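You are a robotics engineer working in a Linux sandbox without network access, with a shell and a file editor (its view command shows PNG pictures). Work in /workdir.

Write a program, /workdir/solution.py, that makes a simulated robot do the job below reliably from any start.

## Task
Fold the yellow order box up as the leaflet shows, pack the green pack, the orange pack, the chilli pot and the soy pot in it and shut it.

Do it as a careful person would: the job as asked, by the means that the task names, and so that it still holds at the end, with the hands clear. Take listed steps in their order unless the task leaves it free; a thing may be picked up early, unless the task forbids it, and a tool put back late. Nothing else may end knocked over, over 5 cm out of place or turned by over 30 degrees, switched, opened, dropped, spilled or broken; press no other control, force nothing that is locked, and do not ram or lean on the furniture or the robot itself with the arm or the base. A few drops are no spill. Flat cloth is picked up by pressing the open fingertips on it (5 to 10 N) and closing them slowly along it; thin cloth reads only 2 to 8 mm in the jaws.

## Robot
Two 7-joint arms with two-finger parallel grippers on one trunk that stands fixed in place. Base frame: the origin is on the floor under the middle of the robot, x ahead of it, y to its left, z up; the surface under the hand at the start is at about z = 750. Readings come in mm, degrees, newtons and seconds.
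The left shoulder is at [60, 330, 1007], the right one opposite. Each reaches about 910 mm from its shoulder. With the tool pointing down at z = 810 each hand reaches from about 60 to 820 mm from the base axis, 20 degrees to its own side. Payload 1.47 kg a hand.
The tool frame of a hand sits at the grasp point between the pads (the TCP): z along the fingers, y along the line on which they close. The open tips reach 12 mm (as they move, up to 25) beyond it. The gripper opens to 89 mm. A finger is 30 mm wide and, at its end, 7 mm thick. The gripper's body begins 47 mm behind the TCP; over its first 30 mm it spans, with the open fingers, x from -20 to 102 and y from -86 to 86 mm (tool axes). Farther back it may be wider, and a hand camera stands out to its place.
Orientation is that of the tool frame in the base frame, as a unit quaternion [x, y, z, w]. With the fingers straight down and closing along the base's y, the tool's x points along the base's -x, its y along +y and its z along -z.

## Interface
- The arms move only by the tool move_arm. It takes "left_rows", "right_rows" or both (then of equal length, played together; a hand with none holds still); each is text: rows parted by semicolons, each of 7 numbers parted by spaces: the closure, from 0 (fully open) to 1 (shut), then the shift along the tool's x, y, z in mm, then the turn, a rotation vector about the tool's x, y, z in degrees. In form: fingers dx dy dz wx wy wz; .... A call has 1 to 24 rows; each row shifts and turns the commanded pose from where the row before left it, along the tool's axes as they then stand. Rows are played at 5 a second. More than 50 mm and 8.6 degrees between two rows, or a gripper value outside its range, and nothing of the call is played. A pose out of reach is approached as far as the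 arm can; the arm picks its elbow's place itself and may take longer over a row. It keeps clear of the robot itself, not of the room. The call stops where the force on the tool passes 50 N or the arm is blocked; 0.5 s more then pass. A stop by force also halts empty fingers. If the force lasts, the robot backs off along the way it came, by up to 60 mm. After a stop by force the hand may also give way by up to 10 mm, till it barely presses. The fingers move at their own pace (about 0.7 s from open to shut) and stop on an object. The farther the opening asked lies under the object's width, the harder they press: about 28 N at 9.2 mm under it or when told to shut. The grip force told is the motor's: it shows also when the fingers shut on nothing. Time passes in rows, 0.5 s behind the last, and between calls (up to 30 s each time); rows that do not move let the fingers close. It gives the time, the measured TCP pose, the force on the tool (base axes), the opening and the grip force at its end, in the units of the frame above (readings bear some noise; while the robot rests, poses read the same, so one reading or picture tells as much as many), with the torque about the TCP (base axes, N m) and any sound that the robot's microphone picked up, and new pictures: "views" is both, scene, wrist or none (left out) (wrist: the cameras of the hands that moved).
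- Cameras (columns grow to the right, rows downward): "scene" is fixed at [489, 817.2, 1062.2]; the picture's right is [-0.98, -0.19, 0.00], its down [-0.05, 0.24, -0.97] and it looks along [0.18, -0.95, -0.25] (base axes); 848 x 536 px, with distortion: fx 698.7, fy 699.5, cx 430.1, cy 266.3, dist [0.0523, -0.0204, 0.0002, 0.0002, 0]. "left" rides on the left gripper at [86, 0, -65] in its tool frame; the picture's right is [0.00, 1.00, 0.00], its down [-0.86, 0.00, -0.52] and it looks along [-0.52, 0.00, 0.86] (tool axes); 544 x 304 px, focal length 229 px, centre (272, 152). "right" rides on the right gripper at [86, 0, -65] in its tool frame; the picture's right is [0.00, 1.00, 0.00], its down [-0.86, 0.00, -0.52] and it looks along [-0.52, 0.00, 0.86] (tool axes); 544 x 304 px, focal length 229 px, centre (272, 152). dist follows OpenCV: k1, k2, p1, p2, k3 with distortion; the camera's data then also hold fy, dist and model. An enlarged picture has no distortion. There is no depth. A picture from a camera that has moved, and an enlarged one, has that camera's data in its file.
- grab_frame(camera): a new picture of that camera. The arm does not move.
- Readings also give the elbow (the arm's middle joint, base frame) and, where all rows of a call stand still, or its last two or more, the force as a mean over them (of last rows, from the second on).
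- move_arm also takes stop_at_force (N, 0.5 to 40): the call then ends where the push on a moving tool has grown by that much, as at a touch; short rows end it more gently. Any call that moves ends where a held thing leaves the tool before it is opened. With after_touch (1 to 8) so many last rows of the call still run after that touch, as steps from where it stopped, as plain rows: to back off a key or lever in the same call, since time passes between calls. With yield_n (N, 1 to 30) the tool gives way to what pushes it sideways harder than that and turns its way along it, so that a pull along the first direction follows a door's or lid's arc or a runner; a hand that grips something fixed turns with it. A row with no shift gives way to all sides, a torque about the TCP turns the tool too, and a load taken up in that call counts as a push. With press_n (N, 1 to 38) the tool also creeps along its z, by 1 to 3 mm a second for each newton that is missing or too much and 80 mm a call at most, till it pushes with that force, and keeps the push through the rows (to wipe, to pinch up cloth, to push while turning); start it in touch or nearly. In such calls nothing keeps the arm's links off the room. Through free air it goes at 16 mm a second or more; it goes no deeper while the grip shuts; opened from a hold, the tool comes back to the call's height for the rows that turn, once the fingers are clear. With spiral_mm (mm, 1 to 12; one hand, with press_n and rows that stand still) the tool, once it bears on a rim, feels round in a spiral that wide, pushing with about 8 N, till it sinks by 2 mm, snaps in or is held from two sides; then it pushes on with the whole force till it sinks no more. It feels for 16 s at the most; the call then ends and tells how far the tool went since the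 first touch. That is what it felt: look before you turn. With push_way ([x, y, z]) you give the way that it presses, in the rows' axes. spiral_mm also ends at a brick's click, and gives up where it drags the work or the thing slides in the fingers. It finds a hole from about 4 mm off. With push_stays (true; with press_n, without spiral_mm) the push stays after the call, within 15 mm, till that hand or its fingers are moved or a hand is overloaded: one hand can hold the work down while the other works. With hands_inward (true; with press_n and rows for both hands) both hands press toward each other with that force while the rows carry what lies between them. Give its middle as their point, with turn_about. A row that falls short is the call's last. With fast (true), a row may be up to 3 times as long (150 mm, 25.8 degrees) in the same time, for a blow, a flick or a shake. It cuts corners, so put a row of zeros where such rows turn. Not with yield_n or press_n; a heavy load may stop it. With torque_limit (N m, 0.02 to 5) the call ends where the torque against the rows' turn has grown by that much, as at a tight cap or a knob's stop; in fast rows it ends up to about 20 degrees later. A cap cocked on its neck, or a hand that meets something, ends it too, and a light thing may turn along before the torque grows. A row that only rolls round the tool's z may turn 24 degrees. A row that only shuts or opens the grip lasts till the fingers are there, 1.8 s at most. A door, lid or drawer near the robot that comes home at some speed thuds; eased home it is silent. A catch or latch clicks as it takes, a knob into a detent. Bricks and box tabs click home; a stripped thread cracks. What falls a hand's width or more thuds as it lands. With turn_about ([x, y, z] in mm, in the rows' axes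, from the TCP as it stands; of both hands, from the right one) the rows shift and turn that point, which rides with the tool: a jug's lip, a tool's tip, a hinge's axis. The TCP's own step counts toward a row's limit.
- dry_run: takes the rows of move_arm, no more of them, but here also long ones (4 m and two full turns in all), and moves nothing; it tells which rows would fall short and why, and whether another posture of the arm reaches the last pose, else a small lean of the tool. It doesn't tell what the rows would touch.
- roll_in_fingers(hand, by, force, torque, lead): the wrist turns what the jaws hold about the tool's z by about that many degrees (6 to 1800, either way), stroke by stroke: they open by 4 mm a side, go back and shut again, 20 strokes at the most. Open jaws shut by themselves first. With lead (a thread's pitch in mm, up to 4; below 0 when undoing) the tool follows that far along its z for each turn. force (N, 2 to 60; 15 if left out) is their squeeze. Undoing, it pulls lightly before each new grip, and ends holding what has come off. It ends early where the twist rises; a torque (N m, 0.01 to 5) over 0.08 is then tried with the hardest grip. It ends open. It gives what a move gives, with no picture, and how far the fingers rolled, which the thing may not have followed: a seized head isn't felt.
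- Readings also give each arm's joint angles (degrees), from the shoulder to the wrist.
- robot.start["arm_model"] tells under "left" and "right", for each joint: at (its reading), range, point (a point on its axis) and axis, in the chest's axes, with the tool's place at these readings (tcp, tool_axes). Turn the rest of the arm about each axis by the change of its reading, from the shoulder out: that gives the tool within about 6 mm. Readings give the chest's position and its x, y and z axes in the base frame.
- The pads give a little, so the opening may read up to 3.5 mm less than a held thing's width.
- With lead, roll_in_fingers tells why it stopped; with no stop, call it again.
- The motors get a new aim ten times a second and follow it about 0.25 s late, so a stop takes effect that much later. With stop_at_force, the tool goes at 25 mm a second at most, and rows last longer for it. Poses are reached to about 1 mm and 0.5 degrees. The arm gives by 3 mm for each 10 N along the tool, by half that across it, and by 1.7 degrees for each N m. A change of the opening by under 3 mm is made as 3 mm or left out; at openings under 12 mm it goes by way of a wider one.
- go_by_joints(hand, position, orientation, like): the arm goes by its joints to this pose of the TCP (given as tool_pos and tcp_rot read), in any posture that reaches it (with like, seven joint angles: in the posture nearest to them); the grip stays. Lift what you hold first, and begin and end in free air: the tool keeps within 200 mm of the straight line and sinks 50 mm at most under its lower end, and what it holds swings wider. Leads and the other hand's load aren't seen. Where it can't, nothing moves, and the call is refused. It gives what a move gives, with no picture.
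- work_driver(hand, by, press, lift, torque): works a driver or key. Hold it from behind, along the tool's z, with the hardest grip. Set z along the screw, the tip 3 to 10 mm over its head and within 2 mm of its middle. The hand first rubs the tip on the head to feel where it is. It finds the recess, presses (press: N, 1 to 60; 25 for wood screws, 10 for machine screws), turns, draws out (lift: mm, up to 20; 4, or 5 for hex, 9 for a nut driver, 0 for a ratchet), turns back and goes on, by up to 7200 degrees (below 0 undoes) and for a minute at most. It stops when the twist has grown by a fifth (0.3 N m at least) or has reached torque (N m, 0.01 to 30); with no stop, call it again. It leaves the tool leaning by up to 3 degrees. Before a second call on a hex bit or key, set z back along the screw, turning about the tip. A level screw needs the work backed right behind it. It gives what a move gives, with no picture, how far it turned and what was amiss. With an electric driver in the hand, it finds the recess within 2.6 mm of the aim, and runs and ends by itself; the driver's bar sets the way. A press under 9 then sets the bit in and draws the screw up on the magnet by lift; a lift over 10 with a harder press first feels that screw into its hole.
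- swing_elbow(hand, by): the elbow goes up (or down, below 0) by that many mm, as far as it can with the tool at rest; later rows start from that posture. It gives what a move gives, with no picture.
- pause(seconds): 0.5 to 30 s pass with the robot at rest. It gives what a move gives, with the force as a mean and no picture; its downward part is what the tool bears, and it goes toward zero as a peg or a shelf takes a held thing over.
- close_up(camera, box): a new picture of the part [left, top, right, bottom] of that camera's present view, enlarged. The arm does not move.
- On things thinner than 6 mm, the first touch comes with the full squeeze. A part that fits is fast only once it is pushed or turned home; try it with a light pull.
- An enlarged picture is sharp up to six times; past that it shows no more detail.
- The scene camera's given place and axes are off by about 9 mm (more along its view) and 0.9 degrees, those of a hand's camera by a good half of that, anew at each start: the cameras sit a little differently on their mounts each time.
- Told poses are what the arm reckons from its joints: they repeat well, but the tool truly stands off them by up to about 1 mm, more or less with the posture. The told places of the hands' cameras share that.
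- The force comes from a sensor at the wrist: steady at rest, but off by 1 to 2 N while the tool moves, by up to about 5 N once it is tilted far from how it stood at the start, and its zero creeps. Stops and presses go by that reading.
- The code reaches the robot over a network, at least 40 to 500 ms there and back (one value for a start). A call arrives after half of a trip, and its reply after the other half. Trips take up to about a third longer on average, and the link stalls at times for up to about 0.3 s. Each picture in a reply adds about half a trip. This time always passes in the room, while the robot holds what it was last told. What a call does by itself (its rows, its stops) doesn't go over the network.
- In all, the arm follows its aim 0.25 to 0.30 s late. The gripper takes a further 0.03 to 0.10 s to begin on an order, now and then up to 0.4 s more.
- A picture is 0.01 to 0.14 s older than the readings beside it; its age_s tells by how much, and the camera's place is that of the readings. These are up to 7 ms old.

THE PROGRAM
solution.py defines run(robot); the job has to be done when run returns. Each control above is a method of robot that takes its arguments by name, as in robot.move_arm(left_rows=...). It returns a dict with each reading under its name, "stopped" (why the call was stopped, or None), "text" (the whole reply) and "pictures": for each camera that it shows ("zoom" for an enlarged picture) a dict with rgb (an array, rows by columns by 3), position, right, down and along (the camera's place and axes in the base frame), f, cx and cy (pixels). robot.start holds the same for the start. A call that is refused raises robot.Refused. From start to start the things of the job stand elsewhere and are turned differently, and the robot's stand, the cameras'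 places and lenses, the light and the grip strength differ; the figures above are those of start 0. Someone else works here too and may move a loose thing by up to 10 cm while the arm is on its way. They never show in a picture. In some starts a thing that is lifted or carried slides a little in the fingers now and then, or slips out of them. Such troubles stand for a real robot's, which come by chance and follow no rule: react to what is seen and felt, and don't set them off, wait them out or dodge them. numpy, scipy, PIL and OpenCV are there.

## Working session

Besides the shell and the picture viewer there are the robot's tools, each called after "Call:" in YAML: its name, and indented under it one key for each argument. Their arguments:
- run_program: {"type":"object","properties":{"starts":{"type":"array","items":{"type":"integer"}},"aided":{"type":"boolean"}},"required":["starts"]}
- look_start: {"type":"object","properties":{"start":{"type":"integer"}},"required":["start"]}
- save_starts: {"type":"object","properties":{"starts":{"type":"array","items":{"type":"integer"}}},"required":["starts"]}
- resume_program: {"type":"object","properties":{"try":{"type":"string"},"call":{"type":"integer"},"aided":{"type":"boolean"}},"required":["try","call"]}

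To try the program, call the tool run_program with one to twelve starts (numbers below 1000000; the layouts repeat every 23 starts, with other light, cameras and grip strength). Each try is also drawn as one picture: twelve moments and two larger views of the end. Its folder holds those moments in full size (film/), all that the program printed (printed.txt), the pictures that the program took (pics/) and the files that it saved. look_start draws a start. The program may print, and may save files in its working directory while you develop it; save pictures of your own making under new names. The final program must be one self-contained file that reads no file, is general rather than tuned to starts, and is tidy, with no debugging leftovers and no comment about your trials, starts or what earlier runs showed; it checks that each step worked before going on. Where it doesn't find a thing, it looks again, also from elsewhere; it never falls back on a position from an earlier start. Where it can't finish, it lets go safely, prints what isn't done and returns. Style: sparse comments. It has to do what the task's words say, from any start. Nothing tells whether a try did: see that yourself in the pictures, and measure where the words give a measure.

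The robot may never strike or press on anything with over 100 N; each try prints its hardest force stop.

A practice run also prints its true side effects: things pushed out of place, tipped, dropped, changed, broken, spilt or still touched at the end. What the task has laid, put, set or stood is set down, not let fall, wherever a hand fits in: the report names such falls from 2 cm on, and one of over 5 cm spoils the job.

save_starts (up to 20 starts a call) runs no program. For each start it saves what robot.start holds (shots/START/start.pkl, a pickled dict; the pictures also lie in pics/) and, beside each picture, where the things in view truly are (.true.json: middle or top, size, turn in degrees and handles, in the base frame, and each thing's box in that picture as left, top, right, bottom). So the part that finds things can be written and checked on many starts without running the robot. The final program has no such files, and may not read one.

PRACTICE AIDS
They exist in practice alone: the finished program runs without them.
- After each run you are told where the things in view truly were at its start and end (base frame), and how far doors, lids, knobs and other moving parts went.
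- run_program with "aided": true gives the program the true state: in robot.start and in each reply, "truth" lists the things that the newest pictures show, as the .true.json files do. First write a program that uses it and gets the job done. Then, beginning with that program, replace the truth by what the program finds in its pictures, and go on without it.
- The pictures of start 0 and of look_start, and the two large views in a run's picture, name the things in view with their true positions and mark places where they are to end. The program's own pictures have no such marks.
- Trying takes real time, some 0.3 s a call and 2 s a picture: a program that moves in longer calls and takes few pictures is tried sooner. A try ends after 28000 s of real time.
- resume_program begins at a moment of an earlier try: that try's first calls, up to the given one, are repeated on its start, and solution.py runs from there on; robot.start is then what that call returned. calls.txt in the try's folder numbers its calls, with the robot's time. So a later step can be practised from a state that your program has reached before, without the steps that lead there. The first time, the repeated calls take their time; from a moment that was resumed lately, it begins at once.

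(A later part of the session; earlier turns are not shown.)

```bash
cd /workdir && cat dev/lib.py dev/job.py dev/dbg.py
```

```text
import re

import numpy as np
import cv2
from scipy.optimize import least_squares
from scipy.spatial.transform import Rotation as Rot

LEFT, RIGHT = -1, 1
NAME = {LEFT: 'left', RIGHT: 'right'}
FULL = 88.8
TABLE_Z = 750
STAND_FRONT = 180
WORK_X = 485


class Failed(Exception):
    pass


def turn(v):
    return cv2.Rodrigues(np.radians(np.asarray(v, float)))[0]


def turn_of(R):
    return Rot.from_matrix(R).as_rotvec(degrees=True)


def sind(a):
    return np.sin(np.radians(a))


def cosd(a):
    return np.cos(np.radians(a))


def wrap(a):
    return (a + 180) % 360 - 180


def arc(a0, a1, step=8):
    return np.linspace(a0, a1, int(np.ceil(abs(a1 - a0) / step)) + 1)


# ---------------------------------------------------------------- the blank
# Box frame: origin on the table under the middle of the floor, x to the right, y toward the lid.

CARD = 2.0
HALF_X, HALF_Y, WALL = 98.3, 58.4, 57.0


def blank_panels():
    """name: (parent, point on the crease, axis of the crease, outline as it lies flat)"""
    def both(half):
        return half + [(-x, y) for x, y in reversed(half)]
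    corner = [(62 + 24 * cosd(a), 258.5 + 24 * sind(a)) for a in (0, 22.5, 45, 67.5, 90)]
    panels = {
        'floor': (None, (0, 0), (1, 0), both([(98.3, -58.4), (98.3, 58.4)])),
        'front': ('floor', (0, -58.4), (-1, 0), both([(96.8, -115.4), (96.8, -58.4)])),
        'back': ('floor', (0, 58.4), (1, 0), both([(96.0, 58.4), (96.0, 115.2)])),
        'lid': ('back', (0, 115.2), (1, 0), both([(90.5, 115.2), (90.5, 230.3)])),
        'tuck': ('lid', (0, 230.3), (1, 0), both([(86, 230.3)] + corner)),
    }
    ear = [(96, 60.6), (147, 60.6), (151.3, 64.5), (151.3, 98.5), (126, 112), (96, 114)]
    wing = [(90, 117.5), (97, 118.7), (105, 122), (114, 129), (126, 145), (139.3, 167.5), (139.3, 208.5), (90, 226)]
    for s in (LEFT, RIGHT):
        for name, parent, x, shape in (
                ('front ear', 'front', 96, [(x, -y) for x, y in reversed(ear)]),
                ('back ear', 'back', 96, ear),
                ('wing', 'lid', 90, wing),
                ('outer', 'floor', 98.3, [(98.3, -60), (155.3, -60), (155.3, 60), (98.3, 60)]),
                ('top', ('outer', s), 155.3, [(155.3, -57), (160, -57), (160, 57), (155.3, 57)]),
                ('inner', ('top', s), 160, [(160, -56.5), (217, -53.5), (217, 53.5), (160, 56.5)])):
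            outline = [(s * u, y) for u, y in shape]
            panels[name, s] = (parent, (s * x, 0), (0, -s), outline[::s])
    return panels


def along_outline(outline, step=7):
    points, directions = [], []
    for a, b in zip(outline, outline[1:] + outline[:1]):
        a, way = np.array([*a, 0]), np.array([*np.subtract(b, a), 0])
        n = max(1, round(np.linalg.norm(way) / step))
        points += [a + way * (k + 0.5) / n for k in range(n)]
        directions += [way / np.linalg.norm(way)] * n
    return np.array(points), np.array(directions)


PANELS = blank_panels()
EDGES = {name: along_outline(panel[3]) for name, panel in PANELS.items()}
RIM = np.vstack([points for points, _ in EDGES.values()])

# name: (width, colour)
ITEMS = {'green pack': (50, (55, 130, 50)), 'orange pack': (50, (215, 105, 25)),
         'chilli pot': (40, (170, 35, 28)), 'soy pot': (40, (35, 25, 20))}
ITEM_TOP = 29
ON_SIDE, UPSIDE_DOWN = 79, 180


def is_pack(name):
    return name.endswith('pack')


def pairs(*names):
    return [(name, s) for name in names for s in NAME]


# ---------------------------------------------------------------- the arms

def reach(gap):
    """How far the fingertips stand beyond the TCP at this opening."""
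    return np.sqrt(55 ** 2 - (gap / 2 - 8) ** 2) - 29.7


class Pose:
    """Opening, point midway between the fingertips, and tool axes."""

    def __init__(self, gap, tip, R):
        self.gap, self.tip, self.R = gap, np.array(tip, float), R

    @property
    def tcp(self):
        return self.tip - self.R[:, 2] * reach(self.gap)

    def moved(self, by=(0, 0, 0), gap=None):
        return Pose(self.gap if gap is None else gap, self.tip + by, self.R)

    def toward(self, other, t):
        return Pose(self.gap + t * (other.gap - self.gap), self.tip + t * (other.tip - self.tip),
                    self.R @ turn(t * turn_of(self.R.T @ other.R)))


class Place:
    """A level frame; yaw is that of its x axis. A pot that lies there is tipped toward its y by `tilt`."""

    def __init__(self, x, y, z, yaw, tilt=0):
        self.origin, self.yaw, self.tilt, self.R = np.array([x, y, z], float), yaw, tilt, turn([0, 0, yaw])

    def toward(self, other, t):
        return Place(*self.origin + t * (other.origin - self.origin), self.yaw + t * wrap(other.yaw - self.yaw))

    def world(self, p):
        return np.asarray(p, float) @ self.R.T + self.origin

    def local(self, p):
        return (np.asarray(p, float) - self.origin) @ self.R

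    def pose(self, s, u, y, z, gap=0, cam=0, out=0, back=0, at=(0, 0)):
        """Hand pose for side s, with u = s * x. The camera points cam degrees outward from +y; the hand leans
        outward and toward +y. The point placed is `at`: (toward the camera, outward at cam = 0) from the tips' middle."""
        x = np.array([s * sind(cam), cosd(cam), 0])
        down = np.array([0, 0, -1.0])
        R = self.R @ turn([-back, s * out, 0]) @ np.column_stack([x, np.cross(down, x), down])
        return Pose(gap, self.world([s * u, y, z]) - R @ [at[0], s * at[1], 0], R)


FORWARD = np.diag([1.0, -1.0, -1.0])


def lean_and_heading(R):
    """Splits tool axes into a lean from the vertical (rotation vector) and the camera's heading."""
    axis = np.cross([0, 0, -1], R[:, 2])
    size = np.linalg.norm(axis)
    lean = axis / max(size, 1e-9) * np.degrees(np.arctan2(size, -R[2, 2]))
    x = turn(-lean) @ R[:, 0]
    return lean, np.degrees(np.arctan2(x[1], x[0]))


def bearing(s, pose):
    """Heading from the shoulder to the wrist."""
    x, y, _ = pose.tcp - 247 * pose.R[:, 2]
    return np.degrees(np.arctan2(y + 330 * s, x - 60))


def in_reach(s, pose):
    """The pose, drawn toward the shoulder if the arm would be stretched there."""
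    x, y, z = pose.tcp - 247 * pose.R[:, 2] - [60, -330 * s, 1007]
    share = min(1, np.sqrt(690 ** 2 - z ** 2) / np.hypot(x, y))
    return pose.moved([(share - 1) * x, (share - 1) * y, 0])


class Arms:
    def __init__(self, robot):
        self.robot, self.now, self.clicks = robot, dict(robot.start), 0
        self.aim = {s: self.measured(s) for s in NAME}

    def read(self, s, what):
        return np.array(self.now[NAME[s] + '_' + what], float)

    def measured(self, s, gap=None):
        gap = min(float(self.read(s, 'opening')), FULL) if gap is None else gap
        R = Rot.from_quat(self.read(s, 'tcp_rot')).as_matrix()
        return Pose(gap, self.read(s, 'tool_pos') + R[:, 2] * reach(gap), R)

    def rows(self, s, poses):
        last, rows = self.aim[s], []
        for p in poses:
            row = [np.clip(1 - p.gap / FULL, 0, 1), *last.R.T @ (p.tcp - last.tcp), *turn_of(last.R.T @ p.R)]
            rows.append(' '.join('%.4f' % v for v in row))
            last = p
        return '; '.join(rows)

    def sample(self, s, keys, step):
        """Row poses along straight legs through the key poses."""
        last, poses = self.aim[s], []
        for key in keys:
            spin = np.linalg.norm(turn_of(last.R.T @ key.R)) / 8.3
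            n = max(np.linalg.norm(key.tcp - last.tcp) / step, spin, abs(key.gap - last.gap) / max(step, 10))
            n = max(1, int(np.ceil(n - 1e-6)))
            poses += [last.toward(key, k / n) for k in range(1, n + 1)]
            last = key
        return poses

    def swing(self, s, a, b):
        """Key poses from a to b. The hand comes upright on the way, which keeps the wrist clear of its
        stretched posture, and rolls the way round that its last joint allows."""
        (lean_a, head_a), (lean_b, head_b) = lean_and_heading(a.R), lean_and_heading(b.R)
        q = self.read(s, 'joint angles')
        near = bearing(s, a) - s * (q[6] + q[4] * cosd(q[5] / 2))
        head_a = near + wrap(head_a - near)
        head_b = bearing(s, b) + wrap(head_b - bearing(s, b))
        direct = np.linalg.norm(lean_b - lean_a) < 25 and abs(head_b - head_a) < 45
        keys = []
        for t in np.arange(1, 10) / 9:
            lean = lean_a + t * (lean_b - lean_a) if direct else max(0, 1 - 3 * t) * lean_a + max(0, 3 * t - 2) * lean_b
            head = head_a + (head_b - head_a) * np.clip(1.8 * t - 0.4, 0, 1)
            keys.append(Pose(a.gap + t * (b.gap - a.gap), a.tip + t * (b.tip - a.tip), turn(lean) @ turn([0, 0, head]) @ FORWARD))
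        return keys

    def sync(self, s):
        """In free air the aim is set to the measured pose, so that errors do not add up."""
        off = np.linalg.norm(self.measured(s).tcp - self.aim[s].tcp)
        self.aim[s] = self.measured(s, self.aim[s].gap)
        if off > 15:
            raise Failed('the %s arm fell short by %d mm' % (NAME[s], off))

    def posture(self, s, pose, twist):
        """Joint angles for the pose with the upper arm twisted that far; 0 has the elbow in line with the wrist."""
        model = self.robot.start['arm_model'][NAME[s]]
        def misses(rest):
            R, t = np.eye(3), np.array(self.robot.start['chest position'], float)
            for angle, point, axis in zip(np.insert(rest, 2, twist) - model['at'], model['point'], model['axis']):
                fold = turn(np.multiply(axis, angle))
                R, t = R @ fold, t + R @ (point - fold @ point)
            return np.r_[R @ model['tcp'] + t - pose.tcp, 5 * turn_of(model['tool_axes'] @ R.T @ pose.R)]
        ahead = bearing(s, pose)
        rest = least_squares(misses, [s * ahead, 0, 110, 0, 70, s * wrap(ahead - lean_and_heading(pose.R)[1])]).x
        return np.insert(rest, 2, twist).tolist()

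    def jump(self, s, pose, twist=0):
        """Goes by the joints; on straight rows the elbow drifts, and can draw the wrist into its stretched posture."""
        self.now.update(self.robot.go_by_joints(hand=NAME[s], position=pose.tcp.tolist(), like=self.posture(s, pose, twist),
                                                orientation=Rot.from_matrix(pose.R).as_quat().tolist()))
        self.aim[s] = pose
        self.sync(s)

    def straighten(self, s):
        """Brings the elbow back in line. An upright upper arm has no side to swing it to, so the hand steps out or in."""
        (_, tilt, twist, *_), pose = self.read(s, 'joint angles'), self.aim[s]
        if abs(twist) > 10:
            self.jump(s, pose.moved(turn([0, 0, bearing(s, pose)])[:, 0] * np.copysign(80, tilt) * (abs(tilt) < 14)))
            self.move({s: [pose] * 2})
            self.sync(s)

    def move(self, ways, step=40, carrying=False, **options):
        """Takes each hand in `ways` through its key poses; returns why it stopped early, or None."""
        plans = {s: self.sample(s, keys if isinstance(keys, list) else [keys], step) for s, keys in ways.items()}
        n = max(map(len, plans.values()))
        plans = {s: p + p[-1:] * (n - len(p)) for s, p in plans.items()}
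        while any(plans.values()):
            part = {s: p[:24] for s, p in plans.items()}
            reply = self.robot.move_arm(**{NAME[s] + '_rows': self.rows(s, p) for s, p in part.items()}, **options)
            self.now.update(reply)
            self.clicks += str(reply.get('heard')).count('click')
            short = re.search(r'out of reach.*', reply['text'])
            stop = reply['stopped'] or short and short.group()
            if not stop:
                self.aim.update({s: p[-1] for s, p in part.items()})
                plans = {s: p[24:] for s, p in plans.items()}
                continue
            row = re.search(r'row (\d+)', stop)
            row = min(int(row.group(1)) if row else 24, min(map(len, part.values()))) - 1
            pressing = {s: p for s, p in self.aim.items() if s not in part and np.linalg.norm(self.measured(s).tcp - p.tcp) > 2}
            self.aim = {s: self.measured(s, part[s][row].gap if s in part else p.gap) for s, p in self.aim.items()}
            slightly_short = 'stretched' in stop or re.search(r'short by \d\.\d+ mm and \d\.', stop)
            if slightly_short and all(len(p) > row + 1 for p in plans.values()):
                row += 1
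            # Card that comes away from a pushing finger is also reported as a lost load.
            elif carrying or 'left the tool' not in stop:
                return stop
            rest = {s: p[row:] for s, p in plans.items()}
            return (pressing and self.move(pressing, 4)) or self.move(rest, max(step, 45), carrying, **options)
        return None


class Job(Closing):
    def get_bearings(self):
        start = self.robot.start
        views = [View(s, start['pictures'][NAME[s]], self.arms.aim, self.mounts[s]) for s in NAME]
        self.box = find_blank(views, TABLE_Z)
        self.park()
        self.box = find_blank(self.look(), TABLE_Z)
        for _ in range(3):
            felt = self.box
            self.feel_table()
            if self.calibrate() and np.linalg.norm(self.box.origin - felt.origin) < 45:
                self.search([name for name in ITEMS if not self.spot(name, self.views[2:4])])
                return
        raise Failed('the flat blank was not recognised')

    def set_up(self):
        self.edge = self.feel_edge()
        self.mark('edge %s %.1f' % (self.edge.origin.round(1), self.edge.yaw))
        self.goal = self.choose_place(self.edge)
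        self.park()
        for _ in range(3):
            if not self.clear_way(self.goal):
                break
            self.search(list(ITEMS))
        self.survey()
        self.align(self.goal)

    def raise_walls(self):
        ears = pairs('back ear')
        for _ in range(3):
            self.attempt(self.start_back_crease)
            self.survey({'back': 22}, ['back'])
            if self.angles['back'] > 13:
                break
        else:
            raise Failed("the back wall's crease did not take")
        for _ in range(3):
            self.attempt(self.raise_front)
            self.survey({'front': 65}, ['front', 'back'], [LEFT])
            if self.angles['front'] > 48:
                break
        else:
            raise Failed('the front wall does not stay up')
        self.let_go(RIGHT)
        for _ in range(3):
            self.attempt(self.raise_back)
            self.survey({'back': 95, **dict.fromkeys(ears, -25)}, ['front', 'back'] + ears)
            if self.angles['back'] > 68:
                break
        else:
            raise Failed('the back wall does not stay up')
        for _ in range(3):
            if self.box.origin[0] < WORK_X - 15:
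                self.attempt(self.slide_back, WORK_X - self.box.origin[0])
                self.survey({}, ['front', 'back'] + ears)

    def turn_ears_in(self):
        ears = pairs('front ear', 'back ear')
        for to in (156, 162, 168):
            for s in NAME:
                self.attempt(self.fold_ears, s, to)
            self.survey({'front': 55, 'back': 85, **dict.fromkeys(ears, 80)}, ['front', 'back'] + ears)
            self.angles.update({ear: flap_angle(self.views, self.box, self.angles, ear) for ear in ears if self.angles[ear] > 40})
            self.mark('ears %s' % [round(self.angles[ear]) for ear in ears])
            if min(self.angles[ear] for ear in ears) >= EAR_IN:
                return
        if min(self.angles[ear] for ear in ears) < EAR_IN - 12:
            raise Failed('an ear does not stay in')

    def finish_tray(self):
        for s, step in ((RIGHT, self.roll_right_wall), (LEFT, self.roll_left_wall)):
            for _ in range(3):
                if self.attempt(step):
                    break
                self.survey({}, ['front', 'back'] * (s == RIGHT))
            else:
                raise Failed('the %s wall could not be rolled in' % NAME[s])
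        self.survey({}, pairs('outer'))
        if min(self.angles[wall] for wall in pairs('outer')) < 78:
            raise Failed('a side wall does not stay up')
        self.angles.update(dict.fromkeys(pairs('outer'), 90))

    def fill(self):
        s = self.side('green pack')
        self.pack('green pack', 42 * s, 4)
        self.pack('orange pack', -42 * s, 4)
        self.spread()
        self.pack('chilli pot', 0, 28)
        self.pack('soy pot', 0, -19)
        for _ in range(6):
            if not all(self.seen_in_box(name) and self.stands(name) for name in ITEMS):
                raise Failed('not all four things are seen standing in the box')
            packs = [name for name in filter(is_pack, ITEMS) if self.outlying(name)]
            if not packs:
                return
            for name in packs:
                self.attempt(self.draw_inward, name, 47)
            self.survey()
        raise Failed("the packs leave no room for the lid's wings")

    def fold_lid_flaps(self):
        for _ in range(3):
            if self.attempt(self.fold_left_wing):
                break
            self.survey({}, ['lid'])
        else:
            raise Failed('the left wing could not be folded')
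        if not any(self.attempt(self.fold_tuck, hands=[RIGHT]) for _ in range(3)):
            raise Failed('the tuck flap could not be folded')
        if not any(self.attempt(self.fold_wing, RIGHT, hands=[RIGHT]) for _ in range(3)):
            raise Failed('the right wing could not be folded')
        for s in (RIGHT, LEFT):
            self.let_wing_go(s)
        self.survey({}, ['lid', 'tuck'])
        if self.angles['tuck'] < 45:
            raise Failed('the tuck flap does not stay folded')

    def shut(self):
        for force in (6, 10, 14):
            self.attempt(self.lower_lid)
            self.attempt(self.press_lid, force)
            self.survey({'lid': 90, 'tuck': 90}, ['lid'])
            if self.angles['lid'] > 82:
                return
        raise Failed('the lid does not stay shut')

    def steps(self):
        return [('finding the blank and the things to pack', self.get_bearings),
                ("laying the blank at the table's edge", self.set_up),
                ('raising the front and back walls', self.raise_walls),
                ('turning the ears in', self.turn_ears_in),
                ('rolling the side walls in', self.finish_tray),
                ('packing', self.fill),
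                ("folding the lid's flaps", self.fold_lid_flaps),
                ('shutting the lid', self.shut)]


def run(robot):
    job = Job(robot)
    steps = job.steps()
    try:
        while steps:
            steps[0][1]()
            steps.pop(0)
        print('The box is folded, packed and shut.')
    except (Failed, robot.Refused) as trouble:
        print('Stopped: %s. Not done: %s.' % (trouble, '; '.join(name for name, _ in steps)))
        try:
            job.retreat()
        except (Failed, robot.Refused) as trouble:
            print('The hands could not draw back:', trouble)


def short(k): return k.replace('yellow order box ', '').replace('left ', 'L').replace('right ', 'R').replace(' wall', '').replace(' flap', '').replace('lid wing', 'wing').replace('front ear', 'fe').replace('back ear', 'be').replace('wall ', '')
def sh(k): return k if isinstance(k, str) else NAME[k[1]][0].upper() + {'front ear': 'fe', 'back ear': 'be'}.get(k[0], k[0])
import sys, pickle, base64, traceback
LOG = None
def say(*a): print(*a, file=LOG, flush=True)
class Count:
    def __init__(s, r, n): s.r, s.n, s.start, s.T, s.elbow = r, n, r.start, {}, []
    def __getattr__(s, k):
        f = getattr(s.r, k)
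        if k == 'Refused': return f
        def g(**a):
            r = f(**a); s.n += 1
            s.T.update({t['name']: t for t in r.get('truth') or []})
            if 'left_elbow' in r: s.elbow.append([*r['left_elbow'], *r['right_elbow']])
            if r.get('heard'): say('SOUND', s.n, r['heard'])
            if r.get('stopped') and ('as much as' not in r['stopped'] or a.get('stop_at_force', 0) > 10): say('STOP', s.n, r['stopped'][:70])
            for l in r.get('text', '').split('\n'):
                if any(w in l for w in ('short', 'reach', 'limit ')): say('NOTE', s.n, l[:200])
            return r
        return g
STATE = None
FIRST = 0
class Dev(Job):
    ang = {}
    def __init__(self, robot):
        st = pickle.loads(base64.b64decode(STATE)) if STATE else None
        self.aided = 'truth' in robot.start
        super().__init__(Count(robot, st['n'] if st else 0))
        if st:
            self.arms.aim = {h: Pose(*v) for h, v in st['aim'].items()}; self.box = Place(*st['box']); Dev.ang = st['ang']
            self.items = {k: Place(*v) for k, v in st['items'].items()}; self.mounts, self.angles = st['mounts'], st['angles']
            self.fallen, self.squeeze = st.get('fallen', set()), st.get('squeeze', 0)
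            if st['goal']: self.goal = Place(*st['goal']); self.edge = Place(*self.goal.world([0, -85, 0]), self.goal.yaw)
    def look(self, hands=NAME):
        V = super().look(hands); R = self.robot
        pics = {NAME[v.s]: {**v.picture, 'rgb': cv2.imencode('.jpg', v.picture['rgb'], [1, 97])[1]} for v in V}
        pickle.dump(dict(pics=pics, T=R.T, box=(*self.box.origin, self.box.yaw), now={k: v for k, v in self.arms.now.items() if k[:4] in ('left', 'righ')}, angles=self.angles, mounts=self.mounts), open('shot%03d.pkl' % R.n, 'wb'))
        return V
    def mark(self, tag, data=None):
        R = self.robot
        if self.aided and data is None: R.grab_frame(camera='scene')
        T = R.T; t = T.get('yellow order box')
        if tag == 'spot':
            n, sc, p = data; t = T.get(n)
            e = (p.origin[:2] - t['centre'][:2]).round() if t else ''
            return say(R.n, 'spot', n, '%.2f' % sc, 'at', p.origin[:2].round(), 'e', e, round(wrap(p.yaw - t['yaw'])) if t and 'pack' in n else '', 'tilt %d/%d z %d/%d yaw %d' % (p.tilt, t.get('tilt', 0), p.origin[2], t['centre'][2], p.yaw) if t else '', 'F' * (n in self.fallen))
        A = {short(k): round(v['now']) for k, v in T.items() if 'now' in v}
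        box = self.box
        if tag == 'SURVEY':
            box, ang = data.model()
            tag += ' q %.2f at %s %.0f ' % (data.quality, box.origin[:2].round(), box.yaw) + ' '.join('%s %d/%s' % (sh(k), ang[k], A.get(sh(k), '?')) for k in data.creases)
        ch = {k: v for k, v in A.items() if abs(v - self.ang.get(k, 0)) > 1}; Dev.ang = {**self.ang, **ch}
        s = f"{tag}: {' '.join('%s=%d' % i for i in ch.items())} | " + (f"box {np.round(box.local(t['centre']) - [0, 0, 1]).astype(int)} {wrap(t['yaw'] - box.yaw):.0f}" + (f" tilt {t['tilt']:.0f}" if t['tilt'] > .5 else '') if t else '')
        for h in NAME:
            F = self.box.R.T @ self.arms.read(h, 'force')
            if np.linalg.norm(F) > 1.5: s += f" {NAME[h][0]}F{np.round(F).astype(int)}"
        pl = lambda p: (*p.origin, p.yaw, p.tilt)
        st = dict(n=R.n, aim={h: (p.gap, p.tip, p.R) for h, p in self.arms.aim.items()}, box=pl(box), ang=Dev.ang, items={k: pl(p) for k, p in self.items.items()},
                  fallen=self.fallen, squeeze=self.squeeze, mounts=self.mounts, angles=data.model()[1] if data else self.angles, goal=pl(self.goal) if hasattr(self, 'goal') else None)
        open('states.txt', 'a').write(f"{R.n} {base64.b64encode(pickle.dumps(st)).decode()}\n")
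        E = np.array(R.elbow or [[0] * 6]); R.elbow = R.elbow[-1:]
        say(R.n, s, '| J', *['%d,%d,%d,%d' % tuple(self.arms.read(h, 'joint angles')[[2, 4, 5, 6]]) for h in NAME], 'Ry %d z %d %d' % (E[:, 4].min(), E[:, 2].min(), E[:, 5].min()), 't', round(self.arms.now['clock']))
    def steps(self):
        def logged(name, f):
            def g():
                say('##', name)
                try: f()
                except Exception as e:
                    say('FAILED', repr(e), '' if isinstance(e, Failed) else traceback.format_exc()); self.mark('end'); raise
            return name, g
        return [logged(*s) for s in super().steps()[FIRST:]] + [('', lambda: self.mark('DONE'))]
Job = Dev
plain_run = run
def run(robot):
    global LOG
    LOG = open('log.txt', 'w')
    plain_run(robot)
```

```bash
cd /workdir && sed -n 1,400p dev/ops.py
```

```text
# ---------------------------------------------------------------- the job

EAR_IN = 73
# Stances for park: camera's heading, distance from the middle, place along the box.
SURVEYS = [(75, 200, 20), (50, 190, 90), (85, 240, -30)]
SEARCHES = [(-135, 220, -40), (-60, 200, 80), (-110, 230, 110), (-160, 130, -70), (75, 200, 20)]


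class Hands:
    """Moves that all steps share."""

    def __init__(self, robot):
        self.robot, self.arms = robot, Arms(robot)
        self.mounts = {s: np.zeros(6) for s in NAME}
        self.box, self.edge, self.angles, self.views = None, None, {}, []
        self.items, self.fallen, self.lost, self.squeeze = {}, set(), False, 0

    def P(self, *a, **k):
        return self.box.pose(*a, **k)

    def about(self, pose, point, by):
        """The pose turned about a point of the box, by a rotation vector in the box's axes."""
        R, point = turn(self.box.R @ by), self.box.world(point)
        return Pose(pose.gap, point + R @ (pose.tip - point), R @ pose.R)

    def shifted(self, s, by, gap=None):
        return self.arms.aim[s].moved(self.box.R @ np.multiply(by, [s, 1, 1]), gap)

    def go(self, s, keys, step=40, **options):
        stop = self.arms.move({s: keys}, step, **options)
        if stop:
            raise Failed('the %s hand was stopped: %s' % (NAME[s], stop))

    def route(self, s, goal, height):
        here = self.arms.aim[s]
        z = max(self.box.origin[2] + height, here.tip[2], goal.tip[2])
        up = here.moved([0, 0, z - here.tip[2]])
        keys = [up] + self.arms.swing(s, up, goal.moved([0, 0, z - goal.tip[2]]))
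        return [in_reach(s, key) for key in keys] + [goal] * 2

    def travel(self, s, goal, height=150):
        self.go(s, self.route(s, goal, height))
        self.arms.sync(s)

    def park(self, cam=75, u=200, y=20, hands=NAME):
        """Lifts the hands to either side of the box, by default to where their cameras see all of it."""
        x0, y0, z0 = self.box.origin
        stand = Place(np.clip(x0, 450, 540), np.clip(y0, -80, 80), z0, -90)
        for s in sorted(hands, key=lambda s: s * stand.local(self.arms.aim[s].tip)[0]):
            goal = stand.pose(s, u, y, 240, FULL, cam)
            # A wrist that has folded over the other way is turned back well clear of the box.
            if self.arms.read(s, 'joint angles')[5] < 0:
                self.go(s, self.arms.aim[s].moved(stand.world([s * 280, -60, 280]) - self.arms.aim[s].tip, FULL))
                self.arms.jump(s, stand.pose(s, 280, 90, 280, FULL, 75))
            if not self.is_at(s, goal):
                self.travel(s, goal, 240)
                if abs(cam) < 90:
                    self.arms.straighten(s)

    def is_at(self, s, pose):
        here = self.arms.aim[s]
        return (np.linalg.norm(here.tip - pose.tip) < 25 and np.linalg.norm(turn_of(here.R.T @ pose.R)) < 5
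                and abs(here.gap - pose.gap) < 1)

    def feel(self, s, by):
        """Creeps along `by`; returns where the fingertips touched, or None."""
        start, rest = self.arms.aim[s], self.arms.read(s, 'force')
        if not self.arms.move({s: start.moved(by)}, 2, carrying=True, stop_at_force=5):
            return None
        way = np.divide(by, np.linalg.norm(by))
        self.mark('felt %s %s' % (self.arms.aim[s].tip.round(1), (self.arms.read(s, 'force') - rest).round(1)))
        touch = self.arms.aim[s].tip
        self.go(s, self.arms.aim[s].moved(-8 * way), 8)
        return touch

    def bear_down(self, s, force):
        """Lowers the hand, which is about to touch the card, until it presses with that force."""
        rest = self.arms.read(s, 'force')[2]
        self.go(s, self.arms.aim[s].moved([0, 0, self.box.origin[2] + CARD - 3 - self.arms.aim[s].tip[2]]), 4)
        for _ in range(4):
            lack = force - (self.arms.read(s, 'force')[2] - rest)
            if lack < 2:
                return
            self.go(s, self.arms.aim[s].moved([0, 0, -min(0.45 * lack, 4)]), 2)
        self.mark('weak press %.1f' % lack)

    def hold(self, s, u, y, gap=60, cam=0, out=0, force=16, height=150):
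        self.travel(s, self.P(s, u, y, 14, gap, cam, out, at=(13.5 * np.sign(out * cam), 0)), height)
        self.bear_down(s, force)

    def let_go(self, s, by=20):
        self.go(s, self.arms.aim[s].moved([0, 0, by]), 8)

    def retreat(self, hands=NAME):
        """Sets down what the hands hold, lets go and lifts them."""
        for s in NAME:
            self.arms.aim[s] = self.arms.measured(s, self.arms.aim[s].gap)
        for s in hands:
            if self.arms.aim[s].tip[2] > self.box.origin[2] + 225:
                continue
            opening = float(self.arms.read(s, 'opening'))
            if self.arms.read(s, 'finger_force') > 2:
                if opening > 1.2:
                    self.arms.move({s: self.arms.aim[s].moved([0, 0, -90])}, 4, carrying=True, stop_at_force=4)
                self.arms.move({s: [self.arms.aim[s].moved(gap=min(opening + 14, FULL))] * 3})
            here = self.arms.aim[s]
            self.arms.move({s: [in_reach(s, here.moved([0, 0, up] - 40 * here.R[:, 2])) for up in (0, 50)]}, 12)

    def attempt(self, step, *args, hands=NAME):
        """Runs a step and tells whether it got to its end; if not, the hands draw back."""
        try:
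            step(*args)
            return True
        except (Failed, self.robot.Refused) as trouble:
            print('Interrupted:', trouble)
            self.mark('INTERRUPTED %s' % trouble)
            self.retreat(hands)
            return False

    def touching(self, s, point, face, off=0, near=0, **stance):
        """Pose with the shut fingertips against a panel, given a point in it and its normal. With `near`, the
        jaws stand that far open and the finger nearer the robot touches."""
        pose = self.P(s, *point, near, **stance)
        n = self.box.R @ np.multiply(face, [s, 1, 1])
        if near:
            pose = pose.moved(pose.R[:, 1] * np.sign(pose.R[:, 1] @ self.box.R[:, 1]) * (near / 2 + 3.25))
        return pose.moved(n * (np.abs(n @ pose.R) @ [14.5, 3.25 if near else 6.5, 0] + CARD / 2 + off))


class Eyes(Hands):
    """Keeps track of the box and the things to pack."""

    def look(self, hands=NAME):
        poses = {s: self.arms.measured(s) for s in NAME}
        return [View(s, self.robot.grab_frame(camera=NAME[s])['pictures'][NAME[s]], poses, self.mounts[s]) for s in hands]

    def calibrate(self):
        """Views of the flat blank from three sides tell how the cameras truly sit on the hands."""
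        views = []
        for stance in ((-160, 130, -70), SEARCHES[0], SURVEYS[0]):
            self.park(*stance)
            views += self.look()
        shape = Shape(views, find_blank(views, self.box.origin[2]), {}).search().refine(list(self.mounts.values()))
        self.views = [View(view.s, view.picture, view.hands, view.mount) for view in views]
        shape = Shape(self.views, shape.model()[0], {}).refine(list(self.mounts.values()))
        self.box = shape.model()[0]
        self.mark('CALIBRATED q %.2f %s' % (shape.quality, np.round(list(self.mounts.values()), 1).tolist()))
        return shape.quality > 0.7

    def survey(self, expected=(), free=(), hands=NAME):
        """Measures the box's place and the creases named as free, starting from the angles expected."""
        self.angles.update(expected)
        fits = []
        for stance in SURVEYS:
            self.park(*stance, hands=hands)
            views = self.look(hands)
            guess = self.box if self.angles else find_blank(views, self.box.origin[2])
            fits.append(Shape(views, guess, self.angles, free).search().refine())
            if fits[-1].quality > 0.65:
                break
        shape = max(fits, key=lambda fit: fit.quality)
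        self.mark('SURVEY', shape)
        if shape.quality < 0.4:
            raise Failed('the box was not recognised')
        self.views, (self.box, self.angles) = shape.views, shape.model()

    def spot(self, name, views, around=None, half=560, boxed=False):
        """Notes the item's place if the views show it. A pot that fell may be tipped, and in the box it may lie on a pack."""
        around = [560, 0, self.box.origin[2]] if around is None else around
        score, place = max((find_item(view, name, around, half, not boxed) for view in views), key=lambda match: match[0])
        needed = 0.6 if is_pack(name) and not boxed else 0.5
        if name in self.fallen and not is_pack(name):
            areas = [(np.append(self.items[name].origin[:2], self.box.origin[2]), 300 if boxed else min(half, 300))]
            fit, lie = find_fallen_pot(views, name, areas + boxed * [(around, half), (around + [0, 0, ITEM_TOP], half)], self.edge)
            if not boxed or score < 0.68 or fit > 0.62 and np.linalg.norm((lie.origin - place.origin)[:2]) > 12:
                score, place, needed = fit, lie, 0.62 if boxed else 0.53
        self.mark('spot', (name, score, place))
        if score >= needed:
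            self.items[name] = place
        return score >= needed

    def search(self, names):
        for stance in SEARCHES:
            if names:
                self.park(*stance)
                views = self.look()
                names = [name for name in names if not self.spot(name, views)]
        if names:
            raise Failed('not found: the ' + ', the '.join(names))
        self.park()

    def side(self, name):
        return LEFT if self.items[name].origin[1] > 0 else RIGHT


class Setup(Eyes):
    """Brings the blank to the table's edge, where a finger can get under its front wall."""

    def feel_table(self):
        self.travel(RIGHT, self.P(RIGHT, 0, 0, 22, 0, self.box.yaw + 70))
        touch = self.feel(RIGHT, [0, 0, -45])
        if touch is None:
            raise Failed('the table was not felt')
        self.box = Place(*self.box.origin[:2], touch[2] - CARD, self.box.yaw)

    def feel_edge_at(self, x, y):
        self.travel(LEFT, Pose(0, [x, y, self.box.origin[2] + 12], FORWARD), 60)
        if self.feel(LEFT, [0, 0, -21]) is not None:
            raise Failed('no gap was found in front of the table')
        touch = self.feel(LEFT, [self.box.origin[0] - x, 0, 0])
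        if touch is None:
            raise Failed("the table's edge was not felt")
        return touch[0] + 15.5

    def feel_edge(self):
        """Returns a frame on the table's front edge, with y pointing into the table."""
        rim = self.box.world(RIM)
        def free(x):
            return [y for y in range(175, int(self.arms.aim[RIGHT].tip[1]) + 110, -25) if rim[np.abs(rim[:, 1] - y) < 30, 0].min(initial=np.inf) > x]
        y1 = (free(STAND_FRONT + 75) + [175])[0]
        x1 = self.feel_edge_at(STAND_FRONT + 30, y1)
        y2 = max(min(free(x1 + 5) + [y1]), -75)
        slant = 0
        if y1 - y2 >= 100:
            slant = np.degrees(np.arctan2(x1 - self.feel_edge_at(max(x1 - 40, STAND_FRONT + 30), y2), y1 - y2))
        return Place(x1, y1, self.box.origin[2], -90 - slant)

    def choose_place(self, edge):
        middle = np.mean([item.origin[1] for item in self.items.values()])
        u = edge.local([edge.origin[0], np.clip(middle, -20, 60), 0])[0]
        return Place(*edge.world([u, 85, 0]), edge.yaw)

    def drag_ways(self, goal):
        """The blank goes most of the way before it turns, which keeps its lid off the things round it."""
        ends = [self.box, Place(*goal.world([0, 15, 0]), self.box.yaw), goal]
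        if np.linalg.norm(self.box.origin - goal.origin) < 60:
            del ends[1]
        return [[a.toward(b, t) for t in np.linspace(0, 1, 13)] for a, b in zip(ends, ends[1:])]

    def clear_way(self, goal):
        swept = np.vstack([place.world(RIM) for way in self.drag_ways(goal) for place in way[2:]])[:, :2]
        moved = False
        for name in ITEMS:
            s, here, skew = self.side(name), self.items[name].origin, self.items[name].yaw - goal.yaw
            radius, side = (49, 25 * abs(cosd(skew)) + 42 * abs(sind(skew))) if is_pack(name) else (20, 20)
            def clear(p):
                u, y, _ = goal.local(p)
                ahead = y - radius - max(0, WORK_X - goal.origin[0])
                return (s * u - side > (310 if ahead < 95 else 275)
                        and np.linalg.norm(swept - p[:2], axis=1).min() > radius + 6)
            out = next(d for d in range(0, 400, 10) if clear(here + goal.R[:, 0] * s * d))
            if out:
                self.move_aside(name, here + goal.R[:, 0] * s * (out + 15))
                moved = True
        return moved

    def drag(self, way):
        """Two fingertips press the blank along. It only turns with them when they press on a small panel."""
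        spin = wrap(way[-1].yaw - way[0].yaw)
        if abs(spin) < 1.5:
            s, u, cam = RIGHT, 0, way[0].yaw + 70
        else:
            s, u, cam = RIGHT if spin < 0 else LEFT, 127, 90 if abs(spin) > 60 else -90
        self.hold(s, u, 0, 76, cam, force=9)
        z = self.box.local(self.arms.aim[s].tip)[2]
        self.go(s, [place.pose(s, u, 0, z, 76, cam) for place in way[1:]], 12)
        self.mark('dragged')
        self.let_go(s)

    def align(self, goal):
        for _ in range(8):
            u, y, _ = goal.local(self.box.origin)
            if abs(u) < 15 and abs(y) < 4 and abs(wrap(self.box.yaw - goal.yaw)) < 2:
                return
            self.drag(self.drag_ways(goal)[0])
            self.survey()
        raise Failed("the blank did not come to the table's edge")


class Tray(Setup):
    """Steps 2 to 5 of the leaflet."""

    def scoop_front(self):
        """Puts the left hand's lower finger under the front wall's edge."""
        def finger(y, z, gap=60):
            return self.P(LEFT, 60, y, z, gap, -90, back=-40, at=(0, -gap / 2))
        self.go(LEFT, self.arms.aim[LEFT].moved(gap=60))
        self.arms.jump(LEFT, finger(-135, 130))
        self.travel(LEFT, finger(-135, 18), 0)
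        self.go(LEFT, finger(-100, -24), 12)
        return finger

    def start_back_crease(self):
        """Bends the back wall's crease a little, so that a finger fits under the lid."""
        self.hold(RIGHT, 40, 88)
        finger = self.scoop_front()
        def carry(a, off=0):
            return finger(HALF_Y - (174 + off) * cosd(a) + 22 * sind(40), (174 + off) * sind(a) - 22 * cosd(40))
        self.go(LEFT, [carry(a) for a in arc(0, 62, 3)], 12)
        self.mark('lifted')
        self.go(LEFT, [carry(48, 5), carry(36, 15), carry(28, 50)], 15)
        self.go(LEFT, self.shifted(LEFT, [60, 0, 40]))
        self.let_go(RIGHT, 60)
        self.travel(RIGHT, self.P(RIGHT, 30, 32, 50, 60), 60)
        self.go(RIGHT, [self.P(RIGHT, 30, 32, 26, 60), self.P(RIGHT, 30, 25, CARD - 1, 60)], 6)
        self.let_go(RIGHT)

    def raise_front(self):
        self.hold(RIGHT, 60, 25)
        finger = self.scoop_front()
        keys = [finger(-HALF_Y - 57 * cosd(a) + 20 * sind(40), 57 * sind(a) - 20 * cosd(40)) for a in arc(0, 48)]
        keys += [finger(-HALF_Y - 41 * cosd(a) - 2 * sind(a), 1 + 41 * sind(a) - 2 * cosd(a), 40) for a in arc(60, 141)]
        self.go(LEFT, keys + keys[-1:], 8)
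        self.mark('front pushed')
        self.go(LEFT, [finger(-58, 48, 40), finger(-95, 75, 40)], 10)

    def raise_back(self):
        self.hold(RIGHT, 190, 0, cam=90, out=22, height=100)
        def finger(a, u=66, r=205):
            return self.P(LEFT, u, HALF_Y + r * cosd(a) + 17 * sind(a), r * sind(a) - 17 * cosd(a), 0, 0, out=63,
                          back=np.interp(a, [30, 70], [-20, 0]))
        def presser(a, r, u, out, back):
            return self.touching(LEFT, [u, HALF_Y + r * cosd(a), 1 + r * sind(a)], [0, sind(a), -cosd(a)], out=out, back=back)
        self.travel(LEFT, finger(17, 180), 130)
        self.go(LEFT, finger(17), 25)
        self.mark('under lid')
        keys = [finger(a) for a in arc(17, 100, 5)]
        keys += [presser(105 + 25 * t, 190 - 142 * t, 66 - 26 * t, 65 - 50 * t, 25 * t) for t in np.linspace(0, 1, 9)]
        self.go(LEFT, keys, 20)
        self.mark('130')
        for a, sink in [(140, 0), (160, 9)] + [(164, sink) for sink in range(13, 27)]:
            self.go(LEFT, presser(a, 48, 40, 15, 25).moved([0, 0, -sink]), 4)
            _, y, z = self.box.local(self.arms.measured(LEFT, 0).tip)
            bent = np.degrees(np.arctan2(z - 4, y - HALF_Y))
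            self.mark('press %d %.1f %.1f bent %.1f' % (sink, y, z, bent))
            if bent > 162 or np.linalg.norm(self.arms.read(LEFT, 'force')) > 39:
                break
        keys = [presser(a, 48, 40, 15, 25) for a in arc(a, 130)]
        self.go(LEFT, keys + [presser(a, 50, 40, 15 + (130 - a) * 0.7, 25) for a in arc(120, 72)], 10)
        self.go(LEFT, self.shifted(LEFT, [90, 40, 60]))
        self.let_go(RIGHT, 60)

    def bracing(self, s, u=55, y=-15, z=12):
        return self.P(s, u, y, z, 60, 90, 15, at=(13.5, 0))

    def brace(self, s):
        """Presses the floor down, with the hand's side keeping the lid from tipping forward."""
        self.travel(s, self.bracing(s, 190, -45, 85), 85)
        self.go(s, [self.bracing(s, 55, -45, 85), self.bracing(s, 55, -28, 50), self.bracing(s)], 25)
        self.bear_down(s, 12)

    def unbrace(self, s):
        self.go(s, self.bracing(s), 5)
        self.go(s, [self.bracing(s, 55, -26, 50), self.bracing(s, 55, -45, 90), self.bracing(s, 190, -45, 90)], 25)

    def slide_back(self, by):
        self.brace(RIGHT)
        self.go(RIGHT, self.shifted(RIGHT, [0, by, 0]), 8)
        self.box = Place(*self.box.world([0, by, 0]), self.box.yaw)
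        self.unbrace(RIGHT)

    def fold_ear(self, s, e, wall, to, first):
        """e is -1 for the front ear and 1 for the back ear."""
        up, inward = np.array([0, e * cosd(wall), sind(wall)]), np.array([0, -e * sind(wall), cosd(wall)])
        def finger(a, off=0):
            along, face = [cosd(a), 0, 0] + sind(a) * inward, [sind(a), 0, 0] - cosd(a) * inward
            back = np.interp(a, [10, 90], [15, -22] if e > 0 else [-22, 0])
            h = np.interp(a, [30, 100], [19 if e > 0 else 24, 24])
            cam = np.interp(a, [60, 130], [120, 70]) if e > 0 else 65
            pose = self.touching(s, [96, e * HALF_Y, 1] + h * up + 38 * along, face, off, cam=cam, out=40, back=back)
            lowest = pose.tip[2] - np.abs(pose.R[2]) @ [15.5, 6.5, 0]
            return pose.moved([0, 0, max(0, self.box.origin[2] + 2 + 3 * (a > 0) - lowest)])
        start = finger(first, 14)
        near = start.moved(self.box.R @ [s * 20, e * 22, 12])
        self.travel(s, near.moved(self.box.R @ [s * 55, 0, 35]), 75)
        self.go(s, [near, start] + [finger(a) for a in arc(first, to, 12)], 14, stop_at_force=18)
        self.mark('ear pushed')
        self.go(s, self.shifted(s, [75, -e * 15, 45]), 25)

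    def fold_ears(self, s, to):
        """Folds those ears on side s that are not yet in."""
        ears = [(e, wall, self.angles.get((name, s), 0)) for e, wall, name in ((1, 85, 'back ear'), (-1, 55, 'front ear'))]
        if min(angle for *_, angle in ears) >= EAR_IN:
            return
        self.brace(-s)
        for e, wall, angle in ears:
            if angle < EAR_IN:
                self.fold_ear(s, e, wall, to, angle - 15 if angle > 40 else min(angle - 5, -25 * (e > 0)))
        self.unbrace(-s)

    def square_back(self, s):
        def finger(u, y):
            return self.touching(s, [u, y, 90], [0, 1, 0], out=45, back=20)
        self.travel(s, finger(185, 92), 90)
        self.go(s, [finger(70, 92), finger(70, 75)], 30)
        self.go(s, [finger(70, HALF_Y - 8), finger(70, 85)], 8)
        self.go(s, finger(200, 85))
```

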